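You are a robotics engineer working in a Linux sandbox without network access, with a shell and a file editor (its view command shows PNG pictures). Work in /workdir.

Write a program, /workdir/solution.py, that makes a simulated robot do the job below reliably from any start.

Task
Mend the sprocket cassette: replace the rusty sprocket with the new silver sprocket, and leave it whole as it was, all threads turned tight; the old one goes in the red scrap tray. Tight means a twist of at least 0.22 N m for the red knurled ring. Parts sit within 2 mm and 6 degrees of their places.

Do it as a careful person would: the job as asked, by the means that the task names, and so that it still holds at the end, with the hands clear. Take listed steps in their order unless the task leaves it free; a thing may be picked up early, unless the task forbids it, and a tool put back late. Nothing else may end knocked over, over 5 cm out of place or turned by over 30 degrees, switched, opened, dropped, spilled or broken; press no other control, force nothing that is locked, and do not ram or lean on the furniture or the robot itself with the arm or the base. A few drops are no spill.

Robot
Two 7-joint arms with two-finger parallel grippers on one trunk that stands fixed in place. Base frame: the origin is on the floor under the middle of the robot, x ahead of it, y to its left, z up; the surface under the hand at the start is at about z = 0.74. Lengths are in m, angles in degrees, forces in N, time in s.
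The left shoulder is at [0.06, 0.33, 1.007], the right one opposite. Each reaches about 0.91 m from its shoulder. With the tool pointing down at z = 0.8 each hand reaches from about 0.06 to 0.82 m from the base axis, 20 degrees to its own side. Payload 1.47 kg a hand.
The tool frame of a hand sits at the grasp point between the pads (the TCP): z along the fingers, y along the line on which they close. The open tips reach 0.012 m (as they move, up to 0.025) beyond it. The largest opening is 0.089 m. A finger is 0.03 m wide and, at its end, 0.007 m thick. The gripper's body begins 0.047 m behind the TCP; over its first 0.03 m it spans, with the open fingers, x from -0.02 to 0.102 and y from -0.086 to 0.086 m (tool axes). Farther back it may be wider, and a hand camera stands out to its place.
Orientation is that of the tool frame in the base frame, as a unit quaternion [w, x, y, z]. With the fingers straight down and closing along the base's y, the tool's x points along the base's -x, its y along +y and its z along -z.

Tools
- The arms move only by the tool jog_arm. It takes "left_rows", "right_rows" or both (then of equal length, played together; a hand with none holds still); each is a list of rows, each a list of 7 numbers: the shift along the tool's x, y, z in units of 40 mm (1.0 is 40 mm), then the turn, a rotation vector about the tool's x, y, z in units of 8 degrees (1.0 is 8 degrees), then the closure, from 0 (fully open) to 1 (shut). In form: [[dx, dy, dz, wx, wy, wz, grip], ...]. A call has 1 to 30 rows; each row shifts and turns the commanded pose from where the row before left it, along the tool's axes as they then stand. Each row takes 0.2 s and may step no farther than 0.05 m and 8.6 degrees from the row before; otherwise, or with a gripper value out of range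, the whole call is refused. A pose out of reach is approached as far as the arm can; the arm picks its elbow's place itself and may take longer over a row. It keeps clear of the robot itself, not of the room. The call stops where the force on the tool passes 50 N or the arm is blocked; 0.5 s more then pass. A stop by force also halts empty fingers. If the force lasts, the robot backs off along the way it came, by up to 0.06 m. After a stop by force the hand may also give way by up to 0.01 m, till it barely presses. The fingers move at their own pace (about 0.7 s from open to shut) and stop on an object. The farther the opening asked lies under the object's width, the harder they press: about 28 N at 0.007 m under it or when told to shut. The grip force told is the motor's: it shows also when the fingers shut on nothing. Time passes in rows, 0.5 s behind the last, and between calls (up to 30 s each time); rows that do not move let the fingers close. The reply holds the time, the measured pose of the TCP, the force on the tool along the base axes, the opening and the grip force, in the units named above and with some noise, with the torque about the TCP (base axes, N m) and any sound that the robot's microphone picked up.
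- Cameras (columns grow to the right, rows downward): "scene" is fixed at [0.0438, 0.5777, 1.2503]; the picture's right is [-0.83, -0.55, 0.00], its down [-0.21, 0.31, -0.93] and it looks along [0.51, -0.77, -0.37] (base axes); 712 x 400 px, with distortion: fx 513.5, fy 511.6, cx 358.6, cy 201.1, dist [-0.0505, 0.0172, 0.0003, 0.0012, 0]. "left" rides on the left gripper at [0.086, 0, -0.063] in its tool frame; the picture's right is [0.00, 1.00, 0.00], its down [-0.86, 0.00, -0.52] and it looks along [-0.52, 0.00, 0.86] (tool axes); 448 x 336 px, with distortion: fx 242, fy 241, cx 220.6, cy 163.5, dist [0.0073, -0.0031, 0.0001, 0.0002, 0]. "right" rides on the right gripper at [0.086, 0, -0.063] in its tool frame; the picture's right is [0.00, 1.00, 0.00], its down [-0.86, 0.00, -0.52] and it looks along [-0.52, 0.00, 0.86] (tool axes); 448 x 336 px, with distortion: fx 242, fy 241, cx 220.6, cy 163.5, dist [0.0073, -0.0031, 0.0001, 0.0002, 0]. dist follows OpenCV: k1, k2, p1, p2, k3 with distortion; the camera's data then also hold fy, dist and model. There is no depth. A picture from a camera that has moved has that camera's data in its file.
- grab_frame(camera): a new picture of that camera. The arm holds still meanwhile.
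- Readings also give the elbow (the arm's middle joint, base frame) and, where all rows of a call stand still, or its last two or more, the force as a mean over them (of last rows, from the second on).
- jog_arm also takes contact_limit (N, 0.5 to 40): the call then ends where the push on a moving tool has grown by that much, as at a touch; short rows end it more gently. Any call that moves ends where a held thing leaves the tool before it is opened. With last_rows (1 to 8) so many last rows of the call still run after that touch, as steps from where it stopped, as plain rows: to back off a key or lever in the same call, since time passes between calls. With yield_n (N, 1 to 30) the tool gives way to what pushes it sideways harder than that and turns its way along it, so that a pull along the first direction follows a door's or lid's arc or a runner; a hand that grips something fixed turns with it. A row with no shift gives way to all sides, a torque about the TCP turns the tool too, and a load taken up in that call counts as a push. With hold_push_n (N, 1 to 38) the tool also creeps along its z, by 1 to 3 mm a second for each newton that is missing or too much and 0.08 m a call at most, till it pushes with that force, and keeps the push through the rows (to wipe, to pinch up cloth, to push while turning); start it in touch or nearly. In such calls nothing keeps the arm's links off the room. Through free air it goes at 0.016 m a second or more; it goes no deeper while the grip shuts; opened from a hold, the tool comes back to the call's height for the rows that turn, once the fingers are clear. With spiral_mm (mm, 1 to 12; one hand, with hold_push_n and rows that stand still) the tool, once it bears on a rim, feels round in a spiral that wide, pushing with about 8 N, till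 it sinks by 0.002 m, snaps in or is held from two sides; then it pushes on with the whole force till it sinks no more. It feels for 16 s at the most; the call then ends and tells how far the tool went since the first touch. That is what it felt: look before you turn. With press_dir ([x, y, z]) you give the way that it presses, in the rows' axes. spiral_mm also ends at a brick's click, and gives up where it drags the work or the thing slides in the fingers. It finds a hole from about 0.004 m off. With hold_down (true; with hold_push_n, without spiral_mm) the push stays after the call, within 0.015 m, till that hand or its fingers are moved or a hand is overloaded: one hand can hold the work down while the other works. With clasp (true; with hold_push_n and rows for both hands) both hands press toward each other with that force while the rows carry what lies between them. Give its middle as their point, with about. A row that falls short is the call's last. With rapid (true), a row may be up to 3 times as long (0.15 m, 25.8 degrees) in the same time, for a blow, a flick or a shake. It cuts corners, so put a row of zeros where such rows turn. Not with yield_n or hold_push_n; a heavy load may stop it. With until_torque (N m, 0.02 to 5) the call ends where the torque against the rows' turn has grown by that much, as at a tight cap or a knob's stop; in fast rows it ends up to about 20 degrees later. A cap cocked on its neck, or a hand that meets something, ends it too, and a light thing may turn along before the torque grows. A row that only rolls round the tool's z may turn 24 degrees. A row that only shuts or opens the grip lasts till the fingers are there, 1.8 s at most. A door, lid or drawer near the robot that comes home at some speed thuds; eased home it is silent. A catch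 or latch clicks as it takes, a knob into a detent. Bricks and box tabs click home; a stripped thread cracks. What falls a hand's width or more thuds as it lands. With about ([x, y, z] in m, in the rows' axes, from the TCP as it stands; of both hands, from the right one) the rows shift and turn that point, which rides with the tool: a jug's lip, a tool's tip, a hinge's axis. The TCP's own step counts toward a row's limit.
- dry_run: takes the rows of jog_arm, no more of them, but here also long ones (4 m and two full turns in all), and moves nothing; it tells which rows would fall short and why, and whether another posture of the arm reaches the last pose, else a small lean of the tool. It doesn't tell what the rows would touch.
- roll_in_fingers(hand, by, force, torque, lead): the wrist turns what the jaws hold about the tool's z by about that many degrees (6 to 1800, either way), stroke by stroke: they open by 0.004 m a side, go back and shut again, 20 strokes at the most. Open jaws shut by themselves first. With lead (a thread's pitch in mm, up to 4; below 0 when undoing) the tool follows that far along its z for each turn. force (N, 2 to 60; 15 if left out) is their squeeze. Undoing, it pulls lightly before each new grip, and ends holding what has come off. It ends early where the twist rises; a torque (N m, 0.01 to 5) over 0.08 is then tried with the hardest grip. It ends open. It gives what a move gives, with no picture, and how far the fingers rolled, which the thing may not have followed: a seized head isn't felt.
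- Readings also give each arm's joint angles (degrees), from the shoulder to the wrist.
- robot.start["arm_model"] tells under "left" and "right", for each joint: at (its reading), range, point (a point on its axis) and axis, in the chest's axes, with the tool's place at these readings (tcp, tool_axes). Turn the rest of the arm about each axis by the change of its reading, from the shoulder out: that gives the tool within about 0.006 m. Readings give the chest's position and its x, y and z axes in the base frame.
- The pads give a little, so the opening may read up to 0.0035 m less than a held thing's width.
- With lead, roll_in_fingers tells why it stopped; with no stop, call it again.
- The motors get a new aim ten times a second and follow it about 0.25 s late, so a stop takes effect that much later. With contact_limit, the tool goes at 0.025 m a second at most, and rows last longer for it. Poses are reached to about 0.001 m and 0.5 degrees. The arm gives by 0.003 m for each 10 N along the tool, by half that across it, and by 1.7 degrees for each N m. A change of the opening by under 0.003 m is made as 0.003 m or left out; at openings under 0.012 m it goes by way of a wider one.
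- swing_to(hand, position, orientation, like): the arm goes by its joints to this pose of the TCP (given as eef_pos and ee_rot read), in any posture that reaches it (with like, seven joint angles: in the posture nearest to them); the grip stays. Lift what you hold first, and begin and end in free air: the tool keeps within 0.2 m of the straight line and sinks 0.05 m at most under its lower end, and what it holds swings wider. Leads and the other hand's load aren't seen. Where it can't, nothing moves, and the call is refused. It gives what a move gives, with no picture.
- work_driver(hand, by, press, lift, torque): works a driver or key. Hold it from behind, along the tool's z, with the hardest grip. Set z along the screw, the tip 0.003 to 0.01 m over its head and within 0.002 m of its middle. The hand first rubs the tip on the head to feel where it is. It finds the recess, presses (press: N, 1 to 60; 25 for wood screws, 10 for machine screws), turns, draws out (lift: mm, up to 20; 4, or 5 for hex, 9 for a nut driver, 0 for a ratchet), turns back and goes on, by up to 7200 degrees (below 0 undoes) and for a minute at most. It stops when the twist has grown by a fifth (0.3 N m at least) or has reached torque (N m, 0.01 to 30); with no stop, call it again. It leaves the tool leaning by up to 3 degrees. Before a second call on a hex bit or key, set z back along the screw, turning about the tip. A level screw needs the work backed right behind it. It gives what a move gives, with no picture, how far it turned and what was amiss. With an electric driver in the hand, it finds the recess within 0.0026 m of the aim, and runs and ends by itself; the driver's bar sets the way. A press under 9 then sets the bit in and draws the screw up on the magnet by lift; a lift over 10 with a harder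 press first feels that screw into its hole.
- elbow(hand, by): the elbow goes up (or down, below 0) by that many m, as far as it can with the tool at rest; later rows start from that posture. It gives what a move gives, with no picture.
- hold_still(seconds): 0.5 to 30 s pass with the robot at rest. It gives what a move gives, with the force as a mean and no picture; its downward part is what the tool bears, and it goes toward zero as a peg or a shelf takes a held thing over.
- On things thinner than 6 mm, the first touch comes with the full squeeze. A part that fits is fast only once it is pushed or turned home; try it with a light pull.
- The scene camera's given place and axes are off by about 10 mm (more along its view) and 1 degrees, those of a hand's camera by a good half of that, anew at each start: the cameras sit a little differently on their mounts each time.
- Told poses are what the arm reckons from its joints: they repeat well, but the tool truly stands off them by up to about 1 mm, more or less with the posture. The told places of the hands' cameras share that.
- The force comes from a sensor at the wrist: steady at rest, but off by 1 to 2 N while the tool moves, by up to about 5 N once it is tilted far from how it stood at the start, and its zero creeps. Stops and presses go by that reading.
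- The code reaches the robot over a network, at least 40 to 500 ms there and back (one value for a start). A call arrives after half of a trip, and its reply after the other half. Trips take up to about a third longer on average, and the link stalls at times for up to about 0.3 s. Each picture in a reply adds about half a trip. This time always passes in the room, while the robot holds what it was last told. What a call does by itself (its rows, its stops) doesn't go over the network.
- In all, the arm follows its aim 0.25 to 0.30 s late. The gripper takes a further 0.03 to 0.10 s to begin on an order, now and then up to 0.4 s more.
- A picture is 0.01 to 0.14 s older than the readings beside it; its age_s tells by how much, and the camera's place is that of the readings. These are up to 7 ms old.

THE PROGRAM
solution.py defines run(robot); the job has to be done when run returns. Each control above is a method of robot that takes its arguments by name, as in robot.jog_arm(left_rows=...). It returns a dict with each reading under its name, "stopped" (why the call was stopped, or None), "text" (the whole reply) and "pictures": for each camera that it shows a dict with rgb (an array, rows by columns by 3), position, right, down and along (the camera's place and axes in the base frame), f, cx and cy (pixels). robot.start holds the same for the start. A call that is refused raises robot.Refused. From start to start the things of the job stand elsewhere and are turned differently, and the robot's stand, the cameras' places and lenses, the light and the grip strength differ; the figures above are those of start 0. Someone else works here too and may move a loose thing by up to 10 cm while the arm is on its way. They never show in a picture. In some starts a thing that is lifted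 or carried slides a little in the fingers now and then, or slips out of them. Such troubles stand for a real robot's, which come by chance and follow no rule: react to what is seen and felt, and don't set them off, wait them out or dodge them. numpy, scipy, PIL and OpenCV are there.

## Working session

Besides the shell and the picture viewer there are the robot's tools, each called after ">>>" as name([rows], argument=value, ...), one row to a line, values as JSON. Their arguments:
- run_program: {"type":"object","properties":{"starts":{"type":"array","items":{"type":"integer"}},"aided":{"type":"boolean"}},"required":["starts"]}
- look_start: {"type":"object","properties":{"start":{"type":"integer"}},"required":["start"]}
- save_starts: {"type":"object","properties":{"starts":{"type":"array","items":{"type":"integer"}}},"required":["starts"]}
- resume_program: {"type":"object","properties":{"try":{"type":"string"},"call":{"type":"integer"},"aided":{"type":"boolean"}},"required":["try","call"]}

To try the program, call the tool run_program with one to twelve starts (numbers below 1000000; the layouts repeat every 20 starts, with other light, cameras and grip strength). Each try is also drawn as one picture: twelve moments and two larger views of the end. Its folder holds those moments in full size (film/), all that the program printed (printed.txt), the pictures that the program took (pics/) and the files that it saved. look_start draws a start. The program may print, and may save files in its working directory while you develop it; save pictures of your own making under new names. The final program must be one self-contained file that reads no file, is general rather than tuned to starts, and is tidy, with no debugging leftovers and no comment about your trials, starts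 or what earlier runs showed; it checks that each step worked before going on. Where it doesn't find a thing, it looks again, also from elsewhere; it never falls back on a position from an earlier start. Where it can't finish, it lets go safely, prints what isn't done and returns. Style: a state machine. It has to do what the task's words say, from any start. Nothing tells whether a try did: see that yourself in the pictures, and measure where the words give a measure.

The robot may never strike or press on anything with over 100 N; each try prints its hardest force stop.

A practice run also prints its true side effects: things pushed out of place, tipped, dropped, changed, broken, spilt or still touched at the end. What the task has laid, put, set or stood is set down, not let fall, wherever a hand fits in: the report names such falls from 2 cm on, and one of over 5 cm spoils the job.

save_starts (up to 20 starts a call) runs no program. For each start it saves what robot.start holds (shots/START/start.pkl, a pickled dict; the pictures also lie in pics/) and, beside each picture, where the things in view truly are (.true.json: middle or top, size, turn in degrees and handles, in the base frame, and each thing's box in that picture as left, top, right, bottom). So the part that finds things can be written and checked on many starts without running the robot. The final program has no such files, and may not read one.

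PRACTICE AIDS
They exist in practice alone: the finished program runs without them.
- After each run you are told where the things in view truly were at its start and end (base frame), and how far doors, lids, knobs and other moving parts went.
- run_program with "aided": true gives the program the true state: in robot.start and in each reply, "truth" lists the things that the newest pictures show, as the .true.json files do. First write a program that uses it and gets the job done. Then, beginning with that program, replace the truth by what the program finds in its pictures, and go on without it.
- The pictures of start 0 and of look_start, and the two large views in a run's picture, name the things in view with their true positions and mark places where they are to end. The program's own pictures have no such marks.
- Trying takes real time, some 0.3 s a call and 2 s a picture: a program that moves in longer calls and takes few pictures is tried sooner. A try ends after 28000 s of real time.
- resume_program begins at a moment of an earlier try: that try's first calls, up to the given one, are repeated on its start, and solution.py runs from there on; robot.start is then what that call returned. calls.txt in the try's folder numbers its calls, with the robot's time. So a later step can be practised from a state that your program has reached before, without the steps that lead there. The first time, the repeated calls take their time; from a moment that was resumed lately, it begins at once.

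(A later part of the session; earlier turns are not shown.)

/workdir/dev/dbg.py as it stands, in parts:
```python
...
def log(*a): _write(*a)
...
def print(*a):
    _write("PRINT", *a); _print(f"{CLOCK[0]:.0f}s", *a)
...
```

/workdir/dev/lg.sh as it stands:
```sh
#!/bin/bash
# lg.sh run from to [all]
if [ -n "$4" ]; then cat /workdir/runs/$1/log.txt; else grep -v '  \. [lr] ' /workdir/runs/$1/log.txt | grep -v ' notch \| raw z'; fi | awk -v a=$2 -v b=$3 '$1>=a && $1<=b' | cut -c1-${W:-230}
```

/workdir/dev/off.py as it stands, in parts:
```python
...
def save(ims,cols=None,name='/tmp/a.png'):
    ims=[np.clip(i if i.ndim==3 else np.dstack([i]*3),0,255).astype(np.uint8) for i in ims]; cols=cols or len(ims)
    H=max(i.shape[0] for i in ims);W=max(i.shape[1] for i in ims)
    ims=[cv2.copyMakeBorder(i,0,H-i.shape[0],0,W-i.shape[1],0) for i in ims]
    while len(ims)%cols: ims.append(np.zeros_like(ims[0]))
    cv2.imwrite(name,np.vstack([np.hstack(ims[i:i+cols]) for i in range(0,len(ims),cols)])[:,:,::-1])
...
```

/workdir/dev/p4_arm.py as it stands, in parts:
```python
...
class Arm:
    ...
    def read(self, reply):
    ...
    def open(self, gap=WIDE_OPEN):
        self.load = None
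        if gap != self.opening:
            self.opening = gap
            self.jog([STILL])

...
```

View /workdir/runs/018_start21/film.png

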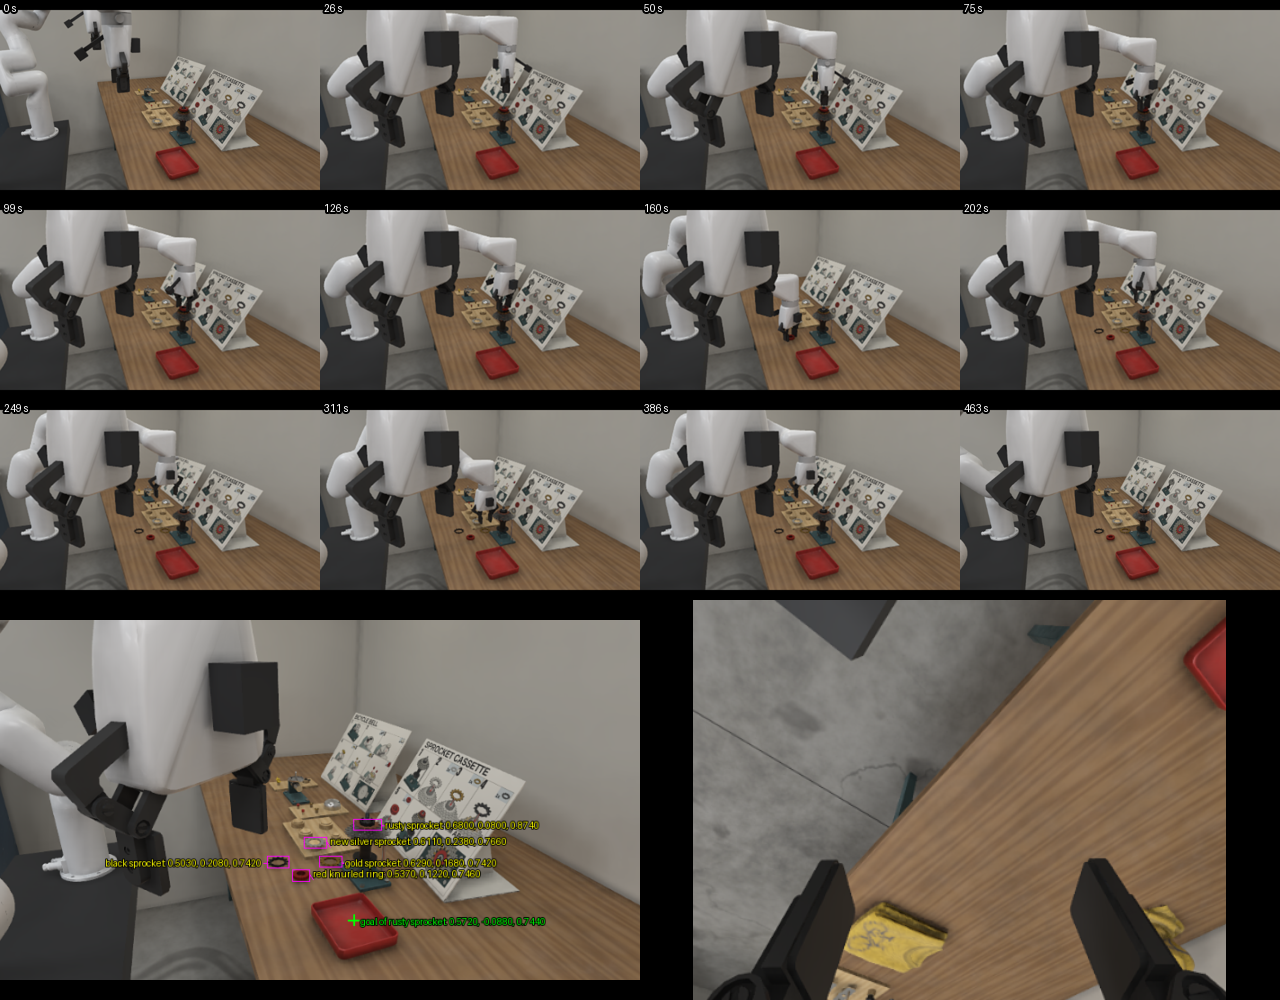

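```bash
cd /workdir; W=330 dev/lg.sh 018_start21 165 198 all; ls runs/018_start21/pics | head -40
```

```text
 170.8       . l #97 swing_to [679.50 79.70 995.10] 39.88 off [-0.2 -0.3 0.5] J [20 46 5 45 -4 88 -117] F [0.2 0.4 0.1] T [-0.06 0.02 0.02] gap 48.60 0.1  
 172.3       . l #98 3 [679.50 80.30 940.50] 39.88 off [-0.2 0.3 -0.1] J [21 44 2 58 -1 78 -118] F [0. 0. 0.] T [0. -0.01 0.01] gap 48.60 0.  
 173.4       . l #99 1 [679.60 80.50 940.50] 39.88 off [-0.1 0.5 -0.1] J [21 44 2 58 -1 78 -118] F [0.1 0. 0.1] T [0. 0.01 0.02] gap 41.60 0.  
 176.4       . l #100 12 [679.60 80.20 910.10] 39.88 off [-0.1 0.2 6.80] J [21 44 2 63 -2 73 -117] F [0.1 -0.3 1.00] T [0.04 0.03 0.02] gap 42.00 0.1 STOP 
 176.4    touch black sprocket found-expected -0.217
 177.6       . l #101 2 [679.90 80.10 912.10] 39.88 off [0.3 -0.1 0.] J [21 44 2 62 -2 74 -117] F [0.1 -0.3 -0.1] T [0.03 0.02 0.01] gap 41.60 0.  
 178.7       . l #102 1 [679.90 80.10 912.00] 39.88 off [0.3 -0.1 -0.1] J [21 44 2 62 -2 74 -117] F [0.1 -0.1 0.4] T [0.02 0.01 0.01] gap 63.70 0.  
 180.2       . l #103 4 [679.70 80.20 904.40] 39.88 off [-0. 0.2 -0.4] J [21 44 2 63 -2 72 -117] F [0.1 0.5 0.1] T [-0.08 0.01 0.02] gap 63.70 0.  
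 181.7       . l #104 1 [679.60 80.20 904.40] 39.88 off [-0.1 0.2 -0.4] J [21 44 2 63 -2 72 -117] F [0.4 0.3 -0.1] T [-0.05 0.05 0.01] gap 51.40 23.80  
 183.5       . l #105 5 [679.90 80.10 912.90] 39.88 off [0.2 0.1 -0.1] J [21 44 2 62 -2 74 -117] F [0. 0.2 -0.8] T [0.01 0.02 0.01] gap 51.40 24.00  
 184.8       . l #106 2 [680.20 79.60 941.00] 39.88 off [0.5 -0.4 0.4] J [21 44 2 58 -2 78 -117] F [-0.1 -0.3 -0.7] T [0.04 -0.02 0.02] gap 51.40 23.80  
 184.8       PIC 107 gold sprocket [0.68, 0.08, 0.915] y-90.0 t0; black sprocket [0.68, 0.08, 0.92] y-90.0 t0; red knurled ring [0.537, 0.122, 0.746] y-174.0 t0
 184.8    raw z -0.0741
 184.8    notch black sprocket 0.2653 -0.2459 yaw 150.07 expected -0.0542
 184.8    in hand black sprocket offset [0.2114 0.0057 17.99] deep 0.3498 moved [-0.2454 0.0921 -0.0148] 150.13 tilt 0.2378 q 0.8107 at [0.6801 0.0795 0.923]
 184.8    hub yaw 29.95
 184.8 STATE lay_down black sprocket #107
 187.7       . l #108 9 [503.30 207.90 940.50] 39.77 off [-0.4 -0.1 -0.1] J [14 0 2 122 0 59 -125] F [0.1 0.4 -0.2] T [-0.07 0. 0.02] gap 51.40 24.00  
 189.2       . l #109 4 [503.20 207.60 864.50] 39.77 off [-0.5 -0.4 -0.5] J [14 6 2 128 0 46 -124] F [0. 0.2 -0.2] T [-0.04 0. 0.02] gap 51.40 23.90  heard: thud
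 189.2 HEARD heard: thud
 189.2       PIC 110 new silver sprocket [0.611, 0.238, 0.766] y-90.0 t0; gold sprocket [0.629, 0.168, 0.742] y-148.0 t0; black sprocket [0.503, 0.208, 0.844] y-90.0 t0
 189.2    raw z 0.3542
 189.2    notch black sprocket 0.2659 -0.5297 yaw 149.84 expected 149.97
 189.2    in hand black sprocket offset [-0.1113 -0.0005 17.92] deep 0.4208 moved [0.2522 0.2014 0.0708] -0.125 tilt 0.4836 q 0.7749 at [0.5032 0.2077 0.8466]
 189.2       PIC 111 
 189.2    spot [0.5037 0.208] seen 0.8012 not bare 0.
 191.7       . l #112 6 [503.20 207.60 781.00] 39.77 off [-0.5 -0.4 -0.7] J [14 16 2 130 -1 33 -124] F [0. 0.1 -0.2] T [-0.02 -0.01 0.02] gap 51.40 23.90  
 194.7       . l #113 14 [503.30 207.70 763.00] 39.77 off [-0.4 -0.3 9.30] J [13 19 2 131 -2 30 -124] F [0.2 -0.2 0.3] T [0.01 0. 0.02] gap 51.40 23.70 STOP 
 194.7    put black sprocket over floor -0.1806 [0.2 -0.2 0.3]
 195.8       . l #114 1 [503.20 207.70 763.00] 39.77 off [-0.1 0. 0.] J [13 19 2 131 -2 31 -124] F [0.3 0. 0.2] T [-0.01 0.05 0.02] gap 60.90 0.1  
 197.9       . l #115 7 [502.80 207.70 815.10] 39.88 off [-0.5 -0.1 0.1] J [12 12 3 130 0 38 -125] F [0.3 0.1 -0.2] T [-0.03 0.04 0.02] gap 60.90 0.  
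 197.9 STATE pull gold sprocket #115
000_left.json
000_left.png
000_right.json
000_right.png
000_scene.json
000_scene.png
004_left.json
004_left.png
006_left.json
006_left.png
008_left.json
008_left.png
012_left.json
012_left.png
015_left.json
015_left.png
019_left.json
019_left.png
021_left.json
021_left.png
036_left.json
036_left.png
108_left.json
108_left.png
112_left.json
112_left.png
113_left.json
113_left.png
133_left.json
133_left.png
136_left.json
136_left.png
137_left.json
137_left.png
150_left.json
150_left.png
151_scene.json
151_scene.png
154_left.json
154_left.png
```

```bash
cd /workdir; python3 - <<'E'
from PIL import Image
import glob
fs=['runs/018_start21/pics/108_left.png','runs/018_start21/pics/112_left.png']
import re
# a normal pick of black for comparison
t=open('runs/018_start35/log.txt').read()
print(sorted(glob.glob('runs/018_start35/pics/*.png'))[10:20])
print(sorted(glob.glob('runs/018_start21/pics/*.png'))[10:22])
E
grep -n "PIC" runs/018_start21/log.txt | cut -c1-60 | head -20
```

```text
['runs/018_start35/pics/038_left.png', 'runs/018_start35/pics/112_left.png', 'runs/018_start35/pics/115_left.png', 'runs/018_start35/pics/116_left.png', 'runs/018_start35/pics/136_left.png', 'runs/018_start35/pics/139_left.png', 'runs/018_start35/pics/140_left.png', 'runs/018_start35/pics/158_left.png', 'runs/018_start35/pics/161_left.png', 'runs/018_start35/pics/162_left.png']
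['runs/018_start21/pics/036_left.png', 'runs/018_start21/pics/108_left.png', 'runs/018_start21/pics/112_left.png', 'runs/018_start21/pics/113_left.png', 'runs/018_start21/pics/133_left.png', 'runs/018_start21/pics/136_left.png', 'runs/018_start21/pics/137_left.png', 'runs/018_start21/pics/150_left.png', 'runs/018_start21/pics/151_scene.png', 'runs/018_start21/pics/154_left.png', 'runs/018_start21/pics/156_left.png', 'runs/018_start21/pics/161_left.png']
4:   6.3       PIC 3 new silver sprocket [0.611, 0.237, 0.76
8:   8.1       PIC 5 
10:   9.9       PIC 7 
13:  12.9       PIC 10 
16:  16.0       PIC 13 
19:  19.1       PIC 16 
21:  20.8       PIC 18 
38:  41.4       PIC 30 
97: 149.2       PIC 86 red knurled ring [0.68, 0.078, 0.927]
103: 153.2       PIC 89 red knurled ring [0.536, 0.123, 0.84
106: 153.2       PIC 90 
127: 184.8       PIC 107 gold sprocket [0.68, 0.08, 0.915] y
136: 189.2       PIC 110 new silver sprocket [0.611, 0.238, 
140: 189.2       PIC 111 
156: 209.2       PIC 122 black sprocket [0.503, 0.208, 0.742
160: 212.8       PIC 126 
163: 215.2       PIC 128 
167: 226.0       PIC 132 
184: 245.5       PIC 144 
201: 264.9       PIC 156 
```

```bash
cd /workdir; python3 - <<'E'
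from PIL import Image
fs=['runs/018_start21/pics/133_left.png','runs/018_start35/pics/136_left.png','runs/018_start21/pics/161_left.png']
W=Image.new('RGB',(1350,900))
for i,f in enumerate(fs[:2]):
    W.paste(Image.open(f).crop((112,20,336,190)).resize((672,510),Image.LANCZOS),(i*676,0))
W.paste(Image.open(fs[2]),(0,520))
W.save('/tmp/a.png')
E
```

```text
(no output)
```

View /tmp/a.png

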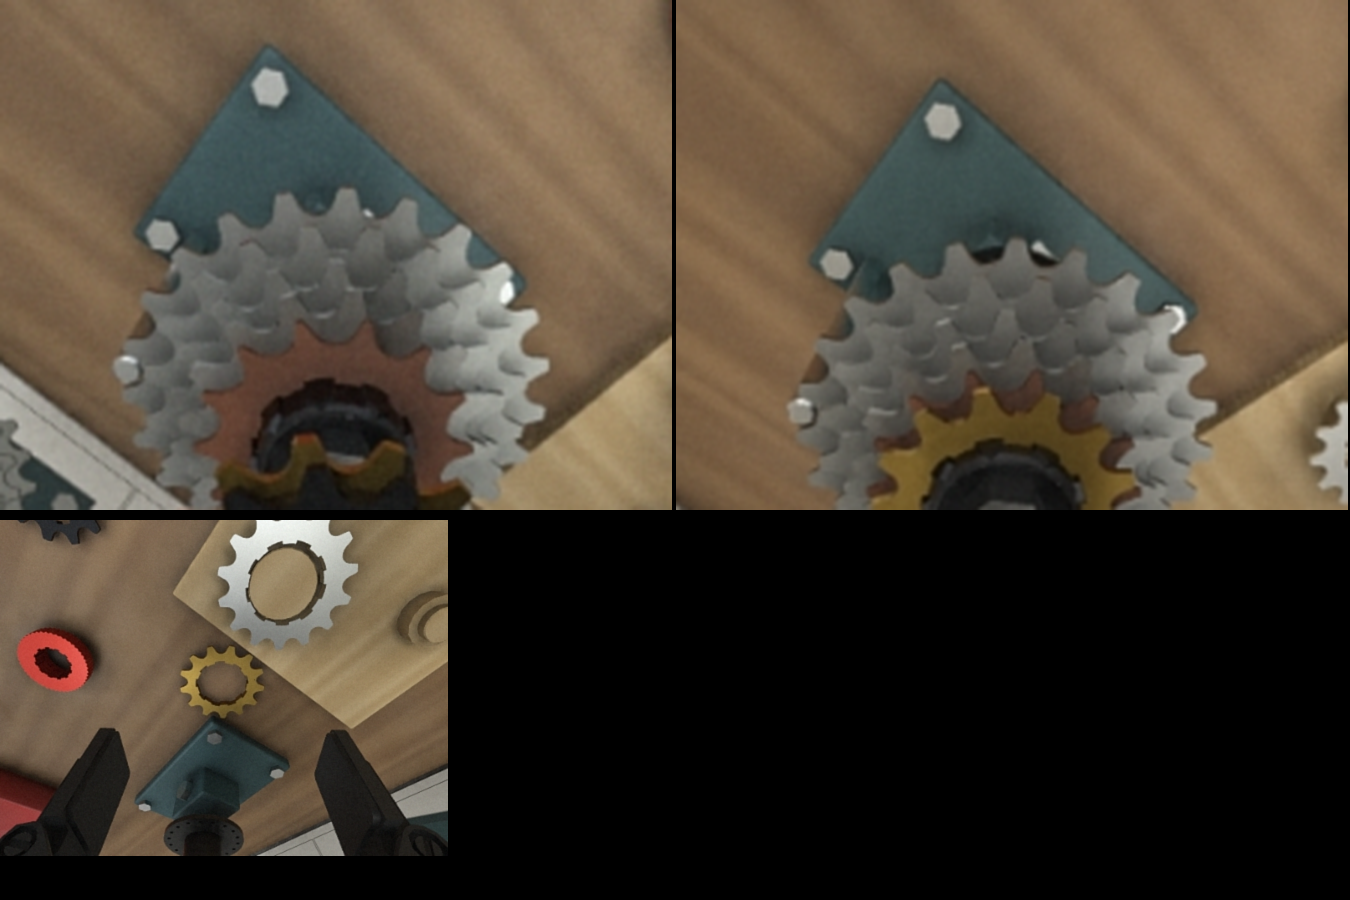

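```bash
cd /workdir; wc -l dev/*.py; cat dev/head.py; cat dev/p4_arm.py
```

```text
    86 dev/base.py
    10 dev/build.py
    28 dev/c1.py
    79 dev/dbg.py
    22 dev/e1.py
    19 dev/e2.py
    24 dev/e3.py
    16 dev/e4.py
    17 dev/e5.py
    11 dev/e6.py
    16 dev/e7.py
    17 dev/e8.py
    49 dev/head.py
    16 dev/mont.py
    24 dev/off.py
   125 dev/p1_vision.py
   154 dev/p2_outline.py
   163 dev/p2b_parts.py
    40 dev/p3_find.py
   252 dev/p4_arm.py
   675 dev/p5_job.py
    23 dev/t1.py
    32 dev/t2.py
    22 dev/t3.py
    28 dev/t4.py
    32 dev/t5.py
    20 dev/t6.py
    11 dev/t7.py
    30 dev/t8.py
    20 dev/vis.py
    11 dev/x1.py
  2072 total
"""Mend a sprocket cassette: swap the rusty sprocket for the silver one and screw the ring tight.

One arm works at the hub. It lays the ring and the two small sprockets on bare table, scraps the
rusty one and builds the stack up again. The other arm helps where something lies out of reach.
Lengths are in m and angles in degrees unless said otherwise.
"""
import math
from collections import Counter

import cv2
import numpy as np
from scipy.optimize import least_squares
from scipy.spatial.transform import Rotation

# The robot
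TABLE_Z = 0.74
WIDE_OPEN = 0.0889
WRIST_REACH = 0.645
WRIST_ROLL = 135.0          # how far the last joint is used to either side
MOUNT_SPREAD = (0.5, 0.5, 0.5, 5, 5, 10)    # how far a hand's camera may sit off: degrees, mm

# The cassette. Heights count from the top of the tight ring.
TABLE = -0.1546
PEG_TOP = TABLE + 0.029     # top of a sprocket that lies on a peg of the board
BOARD = TABLE + 0.012
HUB_RIM = -0.008
RING_FREE = 0.0064          # top of the ring where it rests on the start of its thread
OVER_AXLE = 0.046           # TCP height at which a held part passes over the axle
SWING = 0.1                 # TCP height from which the arm may go by its joints
PITCH = 0.00106
SPLINES = 9
FLATS = 18                  # a sprocket's rim holds best at so many turns of the hand
TIGHT = 0.22                # N m

# Half a tooth, from its middle: share of the pitch, depth under the tip.
NEW_TOOTH = ((0, 0), (0.115, 0), (0.145, 0.0007), (0.235, 0.0035), (0.315, 0.00465), (0.4, 0.0052), (0.5, 0.0055))
WORN_TOOTH = ((0, 0), (0.05, 0), (0.11, 0.0013), (0.19, 0.0033), (0.29, 0.0046), (0.4, 0.0052), (0.5, 0.0055))

TRAY_SIZE = (0.148, 0.118)
TRAY_FLOOR, TRAY_RIM = 0.004, 0.025


class Trouble(Exception):
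    """A step did not work."""


class Lost(Trouble):
    """A held part has left the fingers."""


# ---------------------------------------------------------------- an arm

DOWN = np.diag([-1.0, 1.0, -1.0])
STILL = np.zeros(6)


def tool_axes(yaw, lean=(0.0, 0.0)):
    """The tool pointing down. At yaw 0 it closes along y, with its camera toward the robot."""
    return turn_about([lean[0], lean[1], 0.0]) @ turn_z(yaw) @ DOWN


def yaw_and_lean(axes, near):
    """The reverse of `tool_axes`, with the yaw within half a turn of `near`."""
    hinge = np.cross([0.0, 0.0, -1.0], axes[:, 2])
    sine = np.linalg.norm(hinge)
    lean = hinge / max(sine, 1e-12) * math.degrees(math.atan2(sine, -axes[2, 2]))
    level = turn_about(lean).T @ axes @ DOWN
    return near + wrap(math.degrees(math.atan2(level[1, 0], level[0, 0])) - near), lean[:2]


def fingertips(gap):
    """How far the fingertips reach past the TCP: the fingers swing on 55 mm links."""
    return math.sqrt(0.055 ** 2 - (gap / 2 - 0.009) ** 2) - 0.03


def along_fingers(distance):
    """Short steps along the tool's z, which end gently at a touch."""
    count = math.ceil(abs(distance) / 0.002)
    return [[0, 0, distance / count, 0, 0, 0]] * count


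class Arm:
    def __init__(self, robot, side):
        self.robot, self.side = robot, side
        self.sign = 1 if side == "left" else -1
        self.shoulder = np.array([0.06, 0.33 * self.sign, 1.007])
        self.opening = WIDE_OPEN
        self.mount = np.zeros(6)    # the camera's error
        self.calibrated = False
        self.wood = None            # the table's tone in this camera
        self.load = None            # the held part
        self.grasp = None           # its pose in the tool frame
        self.read(robot.start)
        self.aim, self.aim_axes = self.place, self.axes     # the commanded pose

    def read(self, reply):
        def reading(name):
            return np.array(reply[f"{self.side}_{name}"], float)

        self.place, self.joints = reading("eef_pos"), reading("joint angles")
        self.axes = Rotation.from_quat(np.roll(reading("ee_rot"), -1)).as_matrix()
        self.yaw = yaw_and_lean(self.axes, self.easy_yaw(self.place) + self.sign * self.joints[6])[0]
        self.gap, self.squeeze = float(reading("finger_gap")), float(reading("finger_force"))
        self.force, self.torque = reading("ft_force"), reading("torque")  #DBG

    def follow(self, reply):
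        """Take in the reply to a move, and make sure that the load is still there."""
        self.read(reply)
        log_call(self, reply)  #DBG
        astray = np.linalg.norm(self.aim - self.place) > 0.002 or np.abs(self.aim_axes - self.axes).max() > 0.03
        if reply["stopped"] or astray:
            self.aim, self.aim_axes = self.place, self.axes
        if self.load and self.squeeze < 5:
            raise Lost(f"the {self.load.name} slipped out of the fingers")

    # What it can reach

    def bearing(self, place):
        return math.degrees(math.atan2(place[1] - self.shoulder[1], place[0] - self.shoulder[0]))

    def ceiling(self, place):
        """The highest that the TCP gets over a place, pointing down."""
        out = apart(place, self.shoulder) - 0.076
        return self.shoulder[2] - 0.247 + math.sqrt(max(WRIST_REACH ** 2 - out ** 2, 0.0))

    def nearest(self, place):
        """The place, drawn toward the shoulder till it is in reach."""
        place = np.array(place, float)
        back = at(self.shoulder - place, 0.0) / apart(self.shoulder, place)
        while self.ceiling(place) < place[2]:
            place += 0.001 * back
        return place

    def easy_yaw(self, place):
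        """The yaw at which the last joint stands in its middle."""
        return self.bearing(place) + 180 * self.sign

    def yaw_range(self, place):
        return self.easy_yaw(place) - WRIST_ROLL, self.easy_yaw(place) + WRIST_ROLL

    def in_range(self, place, yaw):
        return float(np.clip(yaw, *self.yaw_range(place)))

    # Moves

    def jog(self, steps, **limits):
        """Play steps of shift (m) and turn (degrees) in the tool's axes. Tells whether it was stopped."""
        closure = min(1.0, max(0.0, 1 - self.opening / WIDE_OPEN))
        for first in range(0, len(steps), 30):
            batch = np.array(steps[first:first + 30], float)
            rows = [[*row, closure] for row in (batch / [0.04, 0.04, 0.04, 8, 8, 8]).tolist()]
            reply = self.robot.jog_arm(**{f"{self.side}_rows": rows}, **limits)
            for step in batch:
                self.aim, self.aim_axes = self.aim + self.aim_axes @ step[:3], self.aim_axes @ turn_about(step[3:])
            self.follow(reply)
            if reply["stopped"]:
                return True
        return False

    def steps(self, place, yaw, stride):
        """Steps along a straight line, which dips where it would leave the arm's reach."""
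        from_yaw, lean = yaw_and_lean(self.aim_axes, self.yaw)
        turn = 0.0 if yaw is None else yaw - from_yaw
        count = max(1, math.ceil((abs(turn) + np.linalg.norm(lean)) / 8.2))
        while True:
            shares = np.linspace(0, 1, count + 1)
            points = self.aim + shares[:, None] * (place - self.aim)
            points[1:, 2] = [min(point[2], self.ceiling(point) + 0.002) for point in points[1:]]
            if np.linalg.norm(np.diff(points, axis=0), axis=1).max() <= stride or count > 150:
                break
            count += 1
        axes = [tool_axes(from_yaw + share * turn, (1 - share) * lean) for share in shares]
        return [np.r_[a.T @ (q - p), Rotation.from_matrix(a.T @ b).as_rotvec(degrees=True)]
                for p, q, a, b in zip(points, points[1:], axes, axes[1:])]

    def move(self, place, yaw=None, stride=0.04, settle=1):
        stopped = self.jog(self.steps(place, yaw, stride) + [STILL] * settle)
        over = self.place[2] - min(place[2], self.ceiling(place))
        turned = yaw is None or abs(self.yaw - yaw) < 5
        if stopped or apart(self.place, place) > 0.006 or not -0.02 < over < 0.006 or not turned:
            raise Trouble(f"the {self.side} arm did not get where it was sent")

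    def rise(self, z):
        if min(z, self.ceiling(self.place)) > self.place[2] + 0.0015:
            self.move(at(self.aim, z))

    def wound_up(self):
        """On straight lines the elbow drifts aside and the shoulder's joints wind up."""
        return abs(self.joints[2]) > 25

    def swing(self, place, yaw, z):
        """Rise to z and go by the joints to that height over the place, into the posture with the elbow up."""
        if self.place[2] < z - 0.003:
            self.move(self.nearest(at(self.place, z)))
        place = self.nearest(at(place, max(place[2], z)))
        roll = float(np.clip(yaw - self.easy_yaw(place), -160, 160))
        axes = tool_axes(self.easy_yaw(place) + roll)
        try:
            reply = self.robot.swing_to(hand=self.side, position=place.tolist(),
                                        orientation=np.roll(Rotation.from_matrix(axes).as_quat(), 1).tolist(),
                                        like=[-self.sign * self.bearing(place), 0, 0, 120, 0, 80, self.sign * roll])
        except self.robot.Refused:
            log("PRINT swing refused")  #DBG
            self.move(place, yaw)
        else:
            self.aim, self.aim_axes = place, axes
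            self.follow(reply)

    def feel(self, distance, limit=4.0):
        """Go along the fingers till something is met. Tells whether something was."""
        return self.jog(along_fingers(distance), contact_limit=limit)

    def press(self, **search):
        """Push lightly along the fingers, then give way to whatever pushes them sideways."""
        if not self.jog([STILL], hold_push_n=8, **search):
            self.feel(0.002, limit=1.0)

    def twist(self, angle, lift=0.0, stride=23.0, **limits):
        count = max(1, math.ceil(abs(angle) / stride))
        return self.jog([[0, 0, -lift / count, 0, 0, -angle / count]] * count, **limits)

    def turn_tight(self, torque):
        """Turn what is gripped on, and let go of it. Tells whether the wrist has felt that torque."""
        reply = self.robot.roll_in_fingers(hand=self.side, by=90, force=30, torque=torque, lead=1000 * PITCH)
        self.load = None
        self.follow(reply)
        self.opening = self.gap
        return "rose to the torque" in str(reply["stopped"])

    # The fingers

    def open(self, gap=WIDE_OPEN):
        self.load = None
        if gap != self.opening:
            self.opening = gap
            self.jog([STILL])

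    def grip(self, part, seen):
        self.open(part.width - 0.012)
        if abs(self.gap - part.width) > 0.004 or self.squeeze < 8:
            self.open(part.width + 0.012)
            raise Trouble(f"the fingers did not get hold of the {part.name}")
        self.load, self.grasp = part, seen.within(self.place, self.axes)

    def held(self):
        """Where the held part is."""
        return self.grasp.carried(self.place, self.axes)

    def touch(self, part, place, yaw=None, slack=0.004):
        """Feel the height of a part's top, expected at `place`, with the fingertips."""
        start = place + [0, 0, slack + fingertips(part.touch_gap) + 0.002]
        self.rise(start[2])
        self.open(part.touch_gap)
        if apart(self.place, place) > 0.003 or yaw is not None and abs(yaw - self.yaw) > 3:
            self.move(at(place, self.aim[2]), yaw)
        self.jog(self.steps(start, yaw, 0.005) + along_fingers(2 * slack + 0.005), contact_limit=4.0)
        top = self.place[2] - fingertips(self.gap)
        log("   touch", part.name, "found-expected", (top - place[2]) * 1000)  #DBG
        self.rise(self.place[2] + 0.002)
        return top

    def take(self, part, seen):
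        """From just over a part, put the fingers round it and grip it."""
        self.open(part.width + 0.012)
        place = seen.place + [0, 0, fingertips(part.width) - part.bite]
        self.jog(self.steps(place, None, 0.002), contact_limit=5.0)
        if self.place[2] > place[2] + 0.0015:
            raise Trouble(f"the fingers do not get round the {part.name}")
        self.grip(part, seen)

    # The camera

    def look(self, past_load=False):
        reply = self.robot.grab_frame(camera=self.side)
        log_truth(reply)  #DBG
        return self.view(reply["pictures"][self.side], past_load)

    def view(self, picture, past_load=False):
        view = View(picture, self.mount)
        tip = fingertips(self.gap) + 0.0005
        for side in (-1, 1):
            finger = [(x, side * (self.gap / 2 + y), z) for x in (-0.016, 0.016)
                      for y, z in ((-0.0004, tip), (0.009, tip), (-0.0004, -0.03), (0.04, -0.03))]
            view.hide(np.array(finger) @ self.axes.T + self.place, 1 if self.calibrated else 4)
        if past_load and self.load:
            view.hide(self.load.body(self.held().place))
        return view

    def inspect_load(self):
        """Measure how the held part sits in the fingers. Tells whether it sits level and at the depth it was taken."""
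        part, expected, view = self.load, self.held(), self.look()
        seen = part.find(view, expected.place, 0.012, [expected.place[2]], expected, 2.5, 6.0)
        if seen is None:
            log("   in hand", part.name, "NOT SEEN")  #DBG
            return False
        log("   raw z", (seen.place[2] - expected.place[2]) * 1000)  #DBG
        doubt = np.clip(0.8 * (seen.place[2] - expected.place[2]), -0.0008, 0.0008)
        seen = part.orient(view, seen, expected.yaw).at_height(seen.place[2] - doubt, view.eye)
        self.grasp = seen.within(self.place, self.axes)
        log("   in hand", part.name, "offset", self.grasp.place * 1000, "deep", 1000 * (fingertips(part.width) - part.bite - self.grasp.place[2]), "moved", (seen.place - expected.place) * 1000, wrap(seen.yaw - expected.yaw), "tilt", seen.tilt, "q", seen.quality, "at", seen.place)  #DBG
        return seen.tilt < 4 and abs(fingertips(part.width) - part.bite - self.grasp.place[2]) < 0.0018
```

```bash
cd /workdir; sed -n 1,330p dev/p5_job.py
```

```text
# ---------------------------------------------------------------- the job

class Repair:
    """A state machine: each state does one step, checks it and returns the next state."""

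    def __init__(self, robot):
        self.robot = robot
        self.arms = [Arm(robot, "left"), Arm(robot, "right")]
        self.main = self.arm = None     # the arm that works at the hub; the arm now at work
        self.ring = Ring()
        self.black = Sprocket("black sprocket", "grey", 12, 0.0261, -0.008)
        self.gold = Sprocket("gold sprocket", "gold", 13, 0.0282, -0.013)
        self.rusty = Sprocket("rusty sprocket", "brown", 14, 0.0300, -0.018, WORN_TOOTH)
        self.silver = Sprocket("silver sprocket", "grey", 14, 0.0302, -0.018)
        self.largest = Sprocket("largest sprocket", "grey", 24, 0.0502, -0.0373)
        self.stack = [self.rusty, self.gold, self.black, self.ring]
        self.goal = [self.silver, self.gold, self.black, self.ring]
        self.part = None                # the part that the present step is about
        self.fallen = None              # a part that has slipped out of the fingers
        self.hub, self.top = None, TABLE_Z - TABLE
        self.clues = []                 # (teeth, turn) of the sprockets as they sat on the hub
        self.tray = None                # its middle and the way of its long side
        self.floor = self.bare = None   # a raster on the table, and which of its cells are bare
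        self.bad_spots = []             # places where a part could not be laid down
        self.bad_yaws = []              # turns of the hand at which a loose part could not be gripped
        self.scrapped = self.threaded = self.tight = False
        self.visits = Counter()

    def run(self):
        state = self.choose
        while state:
            log_state(self, state)  #DBG
            try:
                state = state()
            except Lost as trouble:
                print(trouble)
                state = self.note_loss
            except (Trouble, self.robot.Refused) as trouble:
                print(trouble)
                state = self.recover
            if state not in (None, self.choose, self.give_up):
                self.visits[state.__name__, self.part] += 1
                if self.visits[state.__name__, self.part] > 12:
                    state = self.give_up

    def attempt(self, state):
        """How often this state has been entered before, for the present part."""
        return self.visits[state.__name__, self.part] - 1

    def choose(self):
        """Decide from what is where on the next step."""
        if not self.clues:
            return self.find_cassette
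        if self.tray is None:
            return self.survey
        wanted = self.goal[len(self.stack)] if self.scrapped and len(self.stack) < len(self.goal) else None
        if self.arm.load:
            self.part = self.arm.load
            if self.part is self.rusty and self.reaches(self.arm, self.tray[0]):
                return self.scrap
            return self.fit if self.part is wanted and self.arm is self.main else self.lay_down
        if self.fallen:
            self.part = self.fallen
            return self.fetch
        if self.rusty in self.stack:
            self.part = self.stack[-1]
            return self.unscrew if self.part is self.ring else self.pull
        if wanted or not self.scrapped:
            self.part = wanted or self.rusty
            return self.fetch
        self.part = self.ring
        return self.screw_down if not self.threaded else self.tighten if not self.tight else self.finish

    def recover(self):
        """After a failed step, let go of a part that is still on the hub."""
        if self.arm and self.arm.load in self.stack:
            self.arm.open(self.arm.load.width + 0.012)
        return self.choose

    # ------------------------------------------------------------ getting about

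    @property
    def table(self):
        return self.top + TABLE

    @property
    def high(self):
        return self.top + OVER_AXLE

    def reaches(self, arm, place):
        return arm.ceiling(place) > self.table + 0.13

    def other(self, arm):
        return self.arms[arm is self.arms[0]]

    def use(self, arm):
        """Let this arm work, with the other out of the way."""
        if arm is not self.arm:
            self.stow(self.other(arm))
            self.arm = arm
        return arm

    def stow(self, arm):
        arm.rise(self.high)
        arm.swing(np.array([0.30, 0.40 * arm.sign, 1.12]), 50 * arm.sign, self.top + SWING)

    def travel(self, place, yaw):
        """Go up over the axle's height, across, and down."""
        arm = self.arm
        if apart(arm.place, place) > 0.02 or abs(arm.yaw - yaw) > 12:
            arm.rise(self.high)
            if arm.load and arm.wound_up():
                arm.swing(arm.place, arm.yaw, self.top + SWING)
            elif not arm.load and (arm.wound_up() or abs(arm.yaw - yaw) > 100):
                arm.swing(place, yaw, self.top + SWING)
            arm.move(at(place, max(place[2], self.high)), yaw, stride=0.03)
        if abs(arm.place[2] - place[2]) > 0.003 or apart(arm.place, place) > 0.003 or abs(arm.yaw - yaw) > 2:
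            arm.move(place, yaw, stride=0.03)

    def clearance(self, place, yaw):
        """The room between the cassette and the hand that works down at the table."""
        x, y, _ = tool_axes(yaw).T @ at(self.hub - place[:2], 0.0)
        wrist = math.hypot(x, y) - 0.05
        fingers = math.hypot(max(abs(x) - 0.025, 0), max(abs(y) - 0.088, 0))
        camera = math.hypot(max(-x, x - 0.125, 0), max(abs(y) - 0.035, 0))
        return min(wrist, fingers, camera) - self.largest.radius

    def best_yaw(self, place, dislike=lambda yaw: 0, snap=lambda yaw: yaw):
        """A yaw for work at the table: clear of the cassette, with the camera on the robot's side."""
        low, high = self.arm.yaw_range(place)
        effort = 0.04 if self.arm.load else 0.01

        def cost(yaw):
            return (1000 * max(0, 0.035 - self.clearance(place, yaw)) + 0.03 * abs(wrap(yaw))
                    + max(0, abs(wrap(yaw)) - 95) + effort * abs(yaw - self.arm.yaw) + dislike(yaw))

        return min(map(snap, np.arange(low - 10, high + 10, 2.0)), key=cost)

    def lookouts(self, first=None):
        """Views of the table from high up, each from another place."""
        places = [] if first is None else [(min(first[0] - 0.06, self.hub[0] - 0.1), first[1])]
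        places += [self.hub + [-back, aside] for back in (0.15, 0.27, 0.0) for aside in (0, 0.17, -0.17)]
        for x, y in places:
            place = self.arm.nearest((max(x, 0.28), y, self.table + 0.28))
            self.travel(place, self.arm.in_range(place, 0.0))
            yield self.arm.look(past_load=True)

    # ------------------------------------------------------------ finding things

    def first_views(self):
        """What the hands' cameras show at the start; after a failure, new pictures from elsewhere."""
        attempt = self.attempt(self.find_cassette)
        for arm in self.arms:
            if attempt:
                place = (0.25 + 0.08 * (attempt % 3), (0.05 + 0.1 * (attempt % 2)) * arm.sign, self.table + 0.34)
                self.use(arm)
                self.travel(np.array(place), 20 * arm.sign)
                yield arm.look()
            else:
                yield arm.view(self.robot.start["pictures"][arm.side])

    def find_cassette(self):
        """Look for the red ring over a toothed cone, then make sure of it from above."""
        grid, score = Grid((0.55, 0.0), 0.45, 0.0015), 0
        for view in self.first_views():
            red = cv2.dilate(np.maximum(self.ring.match(view, grid, self.top)[0], 0), np.ones((7, 7)))
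            teeth = self.largest.match(view, grid, self.top + self.largest.seat)[0]
            score = score + cv2.dilate(red * (teeth + 0.1), np.ones((11, 11)))
        for _ in range(3):
            guess = grid.place(peak(score))
            score[grid.distance(guess) < 0.05] = 0
            arm = self.use(min(self.arms, key=lambda a: apart(a.shoulder, guess)))
            place = arm.nearest(at(guess - [0.03, 0], self.table + 0.31))
            self.travel(place, arm.in_range(place, 0.0))
            view = arm.look()
            ring = self.ring.find_roughly(view, guess, self.top)
            if ring and self.largest.under(view, ring):
                log("   guess", guess, "ring", ring.place, ring.quality)  #DBG
                self.hub, self.main = ring.at_height(self.top, view.eye).place[:2], arm
                return self.measure_cassette
        raise Trouble("the cassette is not in sight")

    def measure_cassette(self):
        """Look at the cassette from all round, to place both it and the camera, and feel its height."""
        arm, sightings = self.main, []
        arm.open()
        yaws = np.linspace(*arm.yaw_range(self.hub), 4)[::arm.sign]
        for back, z, yaw in [(0.05, 0.09, yaws[0])] + [(0, 0.04, yaw) for yaw in yaws] + [(0.05, 0.065, yaws[3])]:
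            if abs(yaw - arm.yaw) > 45:
                arm.twist(yaw - arm.yaw)
            arm.move(arm.nearest(at(self.hub - [back, 0], self.top + z)), yaw)
            view = arm.look()
            ring = self.ring.find_roughly(view, self.hub, self.top)
            both = ((self.ring, ring), (self.largest, ring and self.largest.under(view, ring)))
            sightings += [(view, part, seen) for part, seen in both if seen]

        def placed(top):
            return calibrate([(view, part, top + part.seat, seen) for view, part, seen in sightings])

        place = at(placed(self.top)[1], self.top)
        self.travel(at(place, self.high), arm.easy_yaw(place))
        top = arm.touch(self.ring, place, slack=0.008)
        arm.rise(self.high)
        if abs(top - self.top) > 0.0075:
            raise Trouble("the ring is not at the height at which it was seen")
        mount, hub, true = placed(top)
        teeth = self.largest.teeth
        turns = np.radians([seen.yaw for (_, part, _), seen in zip(sightings, true) if part is self.largest])
        if len(turns) < 2:
            raise Trouble("the largest sprocket is not in sight")
        self.hub, self.top, arm.mount, arm.calibrated = hub, top, mount, True
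        self.clues.append((teeth, np.degrees(np.angle(np.exp(1j * teeth * turns).sum())) / teeth))
        log("   hub", self.hub * 1000, "top", self.top * 1000, "phase", self.clues[0][1])  #DBG
        return self.choose

    def survey(self):
        """Before anything is taken apart: find the tray, the new sprocket and room to lay things down."""
        self.arm.open()
        tray = None
        for view in self.lookouts():
            self.map_table(view)
            found = find_tray(view, self.hub, self.table)
            if found and (found[2] or not tray):
                tray = found[:2]
            self.silver.seen = self.silver.seen or self.find_loose(self.silver, view, self.hub, 0.4)
            if tray and self.silver.seen and len(self.free_spots([self.main])) >= 3:
                self.tray = tray
                log("   tray", tray, "silver", self.silver.seen.place)  #DBG
                return self.choose
        raise Trouble("the scrap tray, the silver sprocket or room on the table is not in sight")

    def find_loose(self, part, view, around, within):
        """A sighting of a part that lies on the table, on the board or on one of its pegs."""
        heights = [self.table + part.height, self.top + BOARD + part.height, self.top + PEG_TOP]
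        if part.seen:
            heights = [part.seen.place[2]] + [z for z in heights if abs(z - part.seen.place[2]) > 0.005]
        elif part is self.silver:
            heights.reverse()
        for z in heights:
            seen = part.find(view, around, within, [z])
            if seen and seen.quality > 0.5 and any(self.reaches(arm, seen.place) for arm in self.arms):
                return seen
        return None

    def map_table(self, view):
        if self.bare is None:
            self.floor = Grid(self.hub - [0.1, 0], 0.4, 0.004)
            self.bare = np.zeros(self.floor.x.shape, bool)
        bare, _, self.arm.wood = bare_table(view, self.floor, self.table, self.arm.wood)
        self.bare |= bare

    def free_spots(self, arms):
        """Places on bare table, in front of the hub and as near to it as the hand has room for."""
        floor = self.floor
        room = cv2.distanceTransform(self.bare.astype(np.uint8), cv2.DIST_L2, 5) * floor.cell
        usable = (room > 0.05) & (floor.distance(self.hub) > 0.15) & (floor.x > 0.27) & (floor.x < self.hub[0])
        for arm in arms:
            usable &= (floor.distance(arm.shoulder) > 0.3) & (floor.distance(arm.shoulder) < 0.67)
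        for part in self.goal + [self.rusty]:
            if part.seen:
                usable &= floor.distance(part.seen.place) > 0.09
        for spot in self.bad_spots:
            usable &= floor.distance(spot) > 0.04
        cost, spots = floor.distance(self.hub) + 4 * np.maximum(0.07 - room, 0), []
        while usable.any() and len(spots) < 3:
            spots.append(floor.place(peak(np.where(usable, -cost, -np.inf))))
            usable &= floor.distance(spots[-1]) > 0.09
        return spots

    def hub_yaw(self):
        """The turn of the splines: of those that the largest sprocket allows, the one that fits the rest."""
        teeth, yaw = self.clues[0]
        return max(yaw + np.arange(teeth) * 360 / teeth,
                   key=lambda turn: sum(math.cos(math.radians(n * (turn - seen))) for n, seen in self.clues))

    def feel_top(self, part, expected=0.0, slack=0.004):
        """How far the top of the stack stands over the seat of this part."""
        arm = self.use(self.main)
        if arm.load:
            arm.open(part.width + 0.012)
        if apart(arm.place, self.hub) > 0.006:
            self.travel(at(self.hub, self.high), arm.in_range(self.hub, arm.yaw))
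        return arm.touch(part, at(self.hub, self.top + part.seat + expected), slack=slack) - self.top - part.seat

    # ------------------------------------------------------------ the ring

    def regrip_ring(self, yaw):
        """Let go of the ring, turn the wrist back and grip it again, just over the black sprocket."""
        arm, ring = self.main, self.ring
        arm.open(ring.width + 0.011)
        if abs(yaw - arm.yaw) > 20:
            arm.twist(yaw - arm.yaw)
        arm.move(at(self.hub, self.top - 0.005 + fingertips(ring.width)), yaw, stride=0.004)
        arm.grip(ring, Sighting(at(self.hub, self.top + RING_FREE), np.eye(3)))

    def unscrew(self):
        """Undo the ring stroke by stroke till it follows a light pull."""
        arm, ring = self.use(self.main), self.ring
        arm.open(ring.width + 0.012)
        self.travel(at(self.hub, self.high), arm.easy_yaw(self.hub))
        risen = self.feel_top(ring, RING_FREE / 2, slack=0.006)
        low, high = arm.yaw_range(self.hub)
        for stroke in range(12):
            self.regrip_ring(low)
            if stroke == 0:
                arm.twist(45, stride=5)
            arm.twist(high - arm.yaw, PITCH * (high - arm.yaw) / 360)
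            risen += PITCH * (high - low) / 360
            if risen > RING_FREE - 0.001:
                arm.grasp = Sighting(at(self.hub, self.top + RING_FREE), np.eye(3)).within(arm.place, arm.axes)
                if not arm.feel(-0.012, limit=6.0):
                    self.stack.remove(ring)
                    arm.rise(self.high + 0.005)
                    arm.inspect_load()
                    return self.lay_down
        arm.open(ring.width + 0.012)
        raise Trouble("the ring does not come off")

    def screw_down(self):
        """Turn the ring on till it meets the sprockets. If it jams or does not catch, take it off again."""
        arm, ring = self.main, self.ring
        over, jams = self.feel_top(ring, RING_FREE / 2, slack=0.006), 0
        low, high = arm.yaw_range(self.hub)
        for stroke in range(14):
            self.regrip_ring(high)
            stopped = arm.twist(low - high, PITCH * (low - high) / 360, until_torque=0.15)
            if stopped or stroke == 2:
                over = self.feel_top(ring, over / 2, slack=over / 2 + 0.003)
                self.threaded = stopped and over < 0.0008
```

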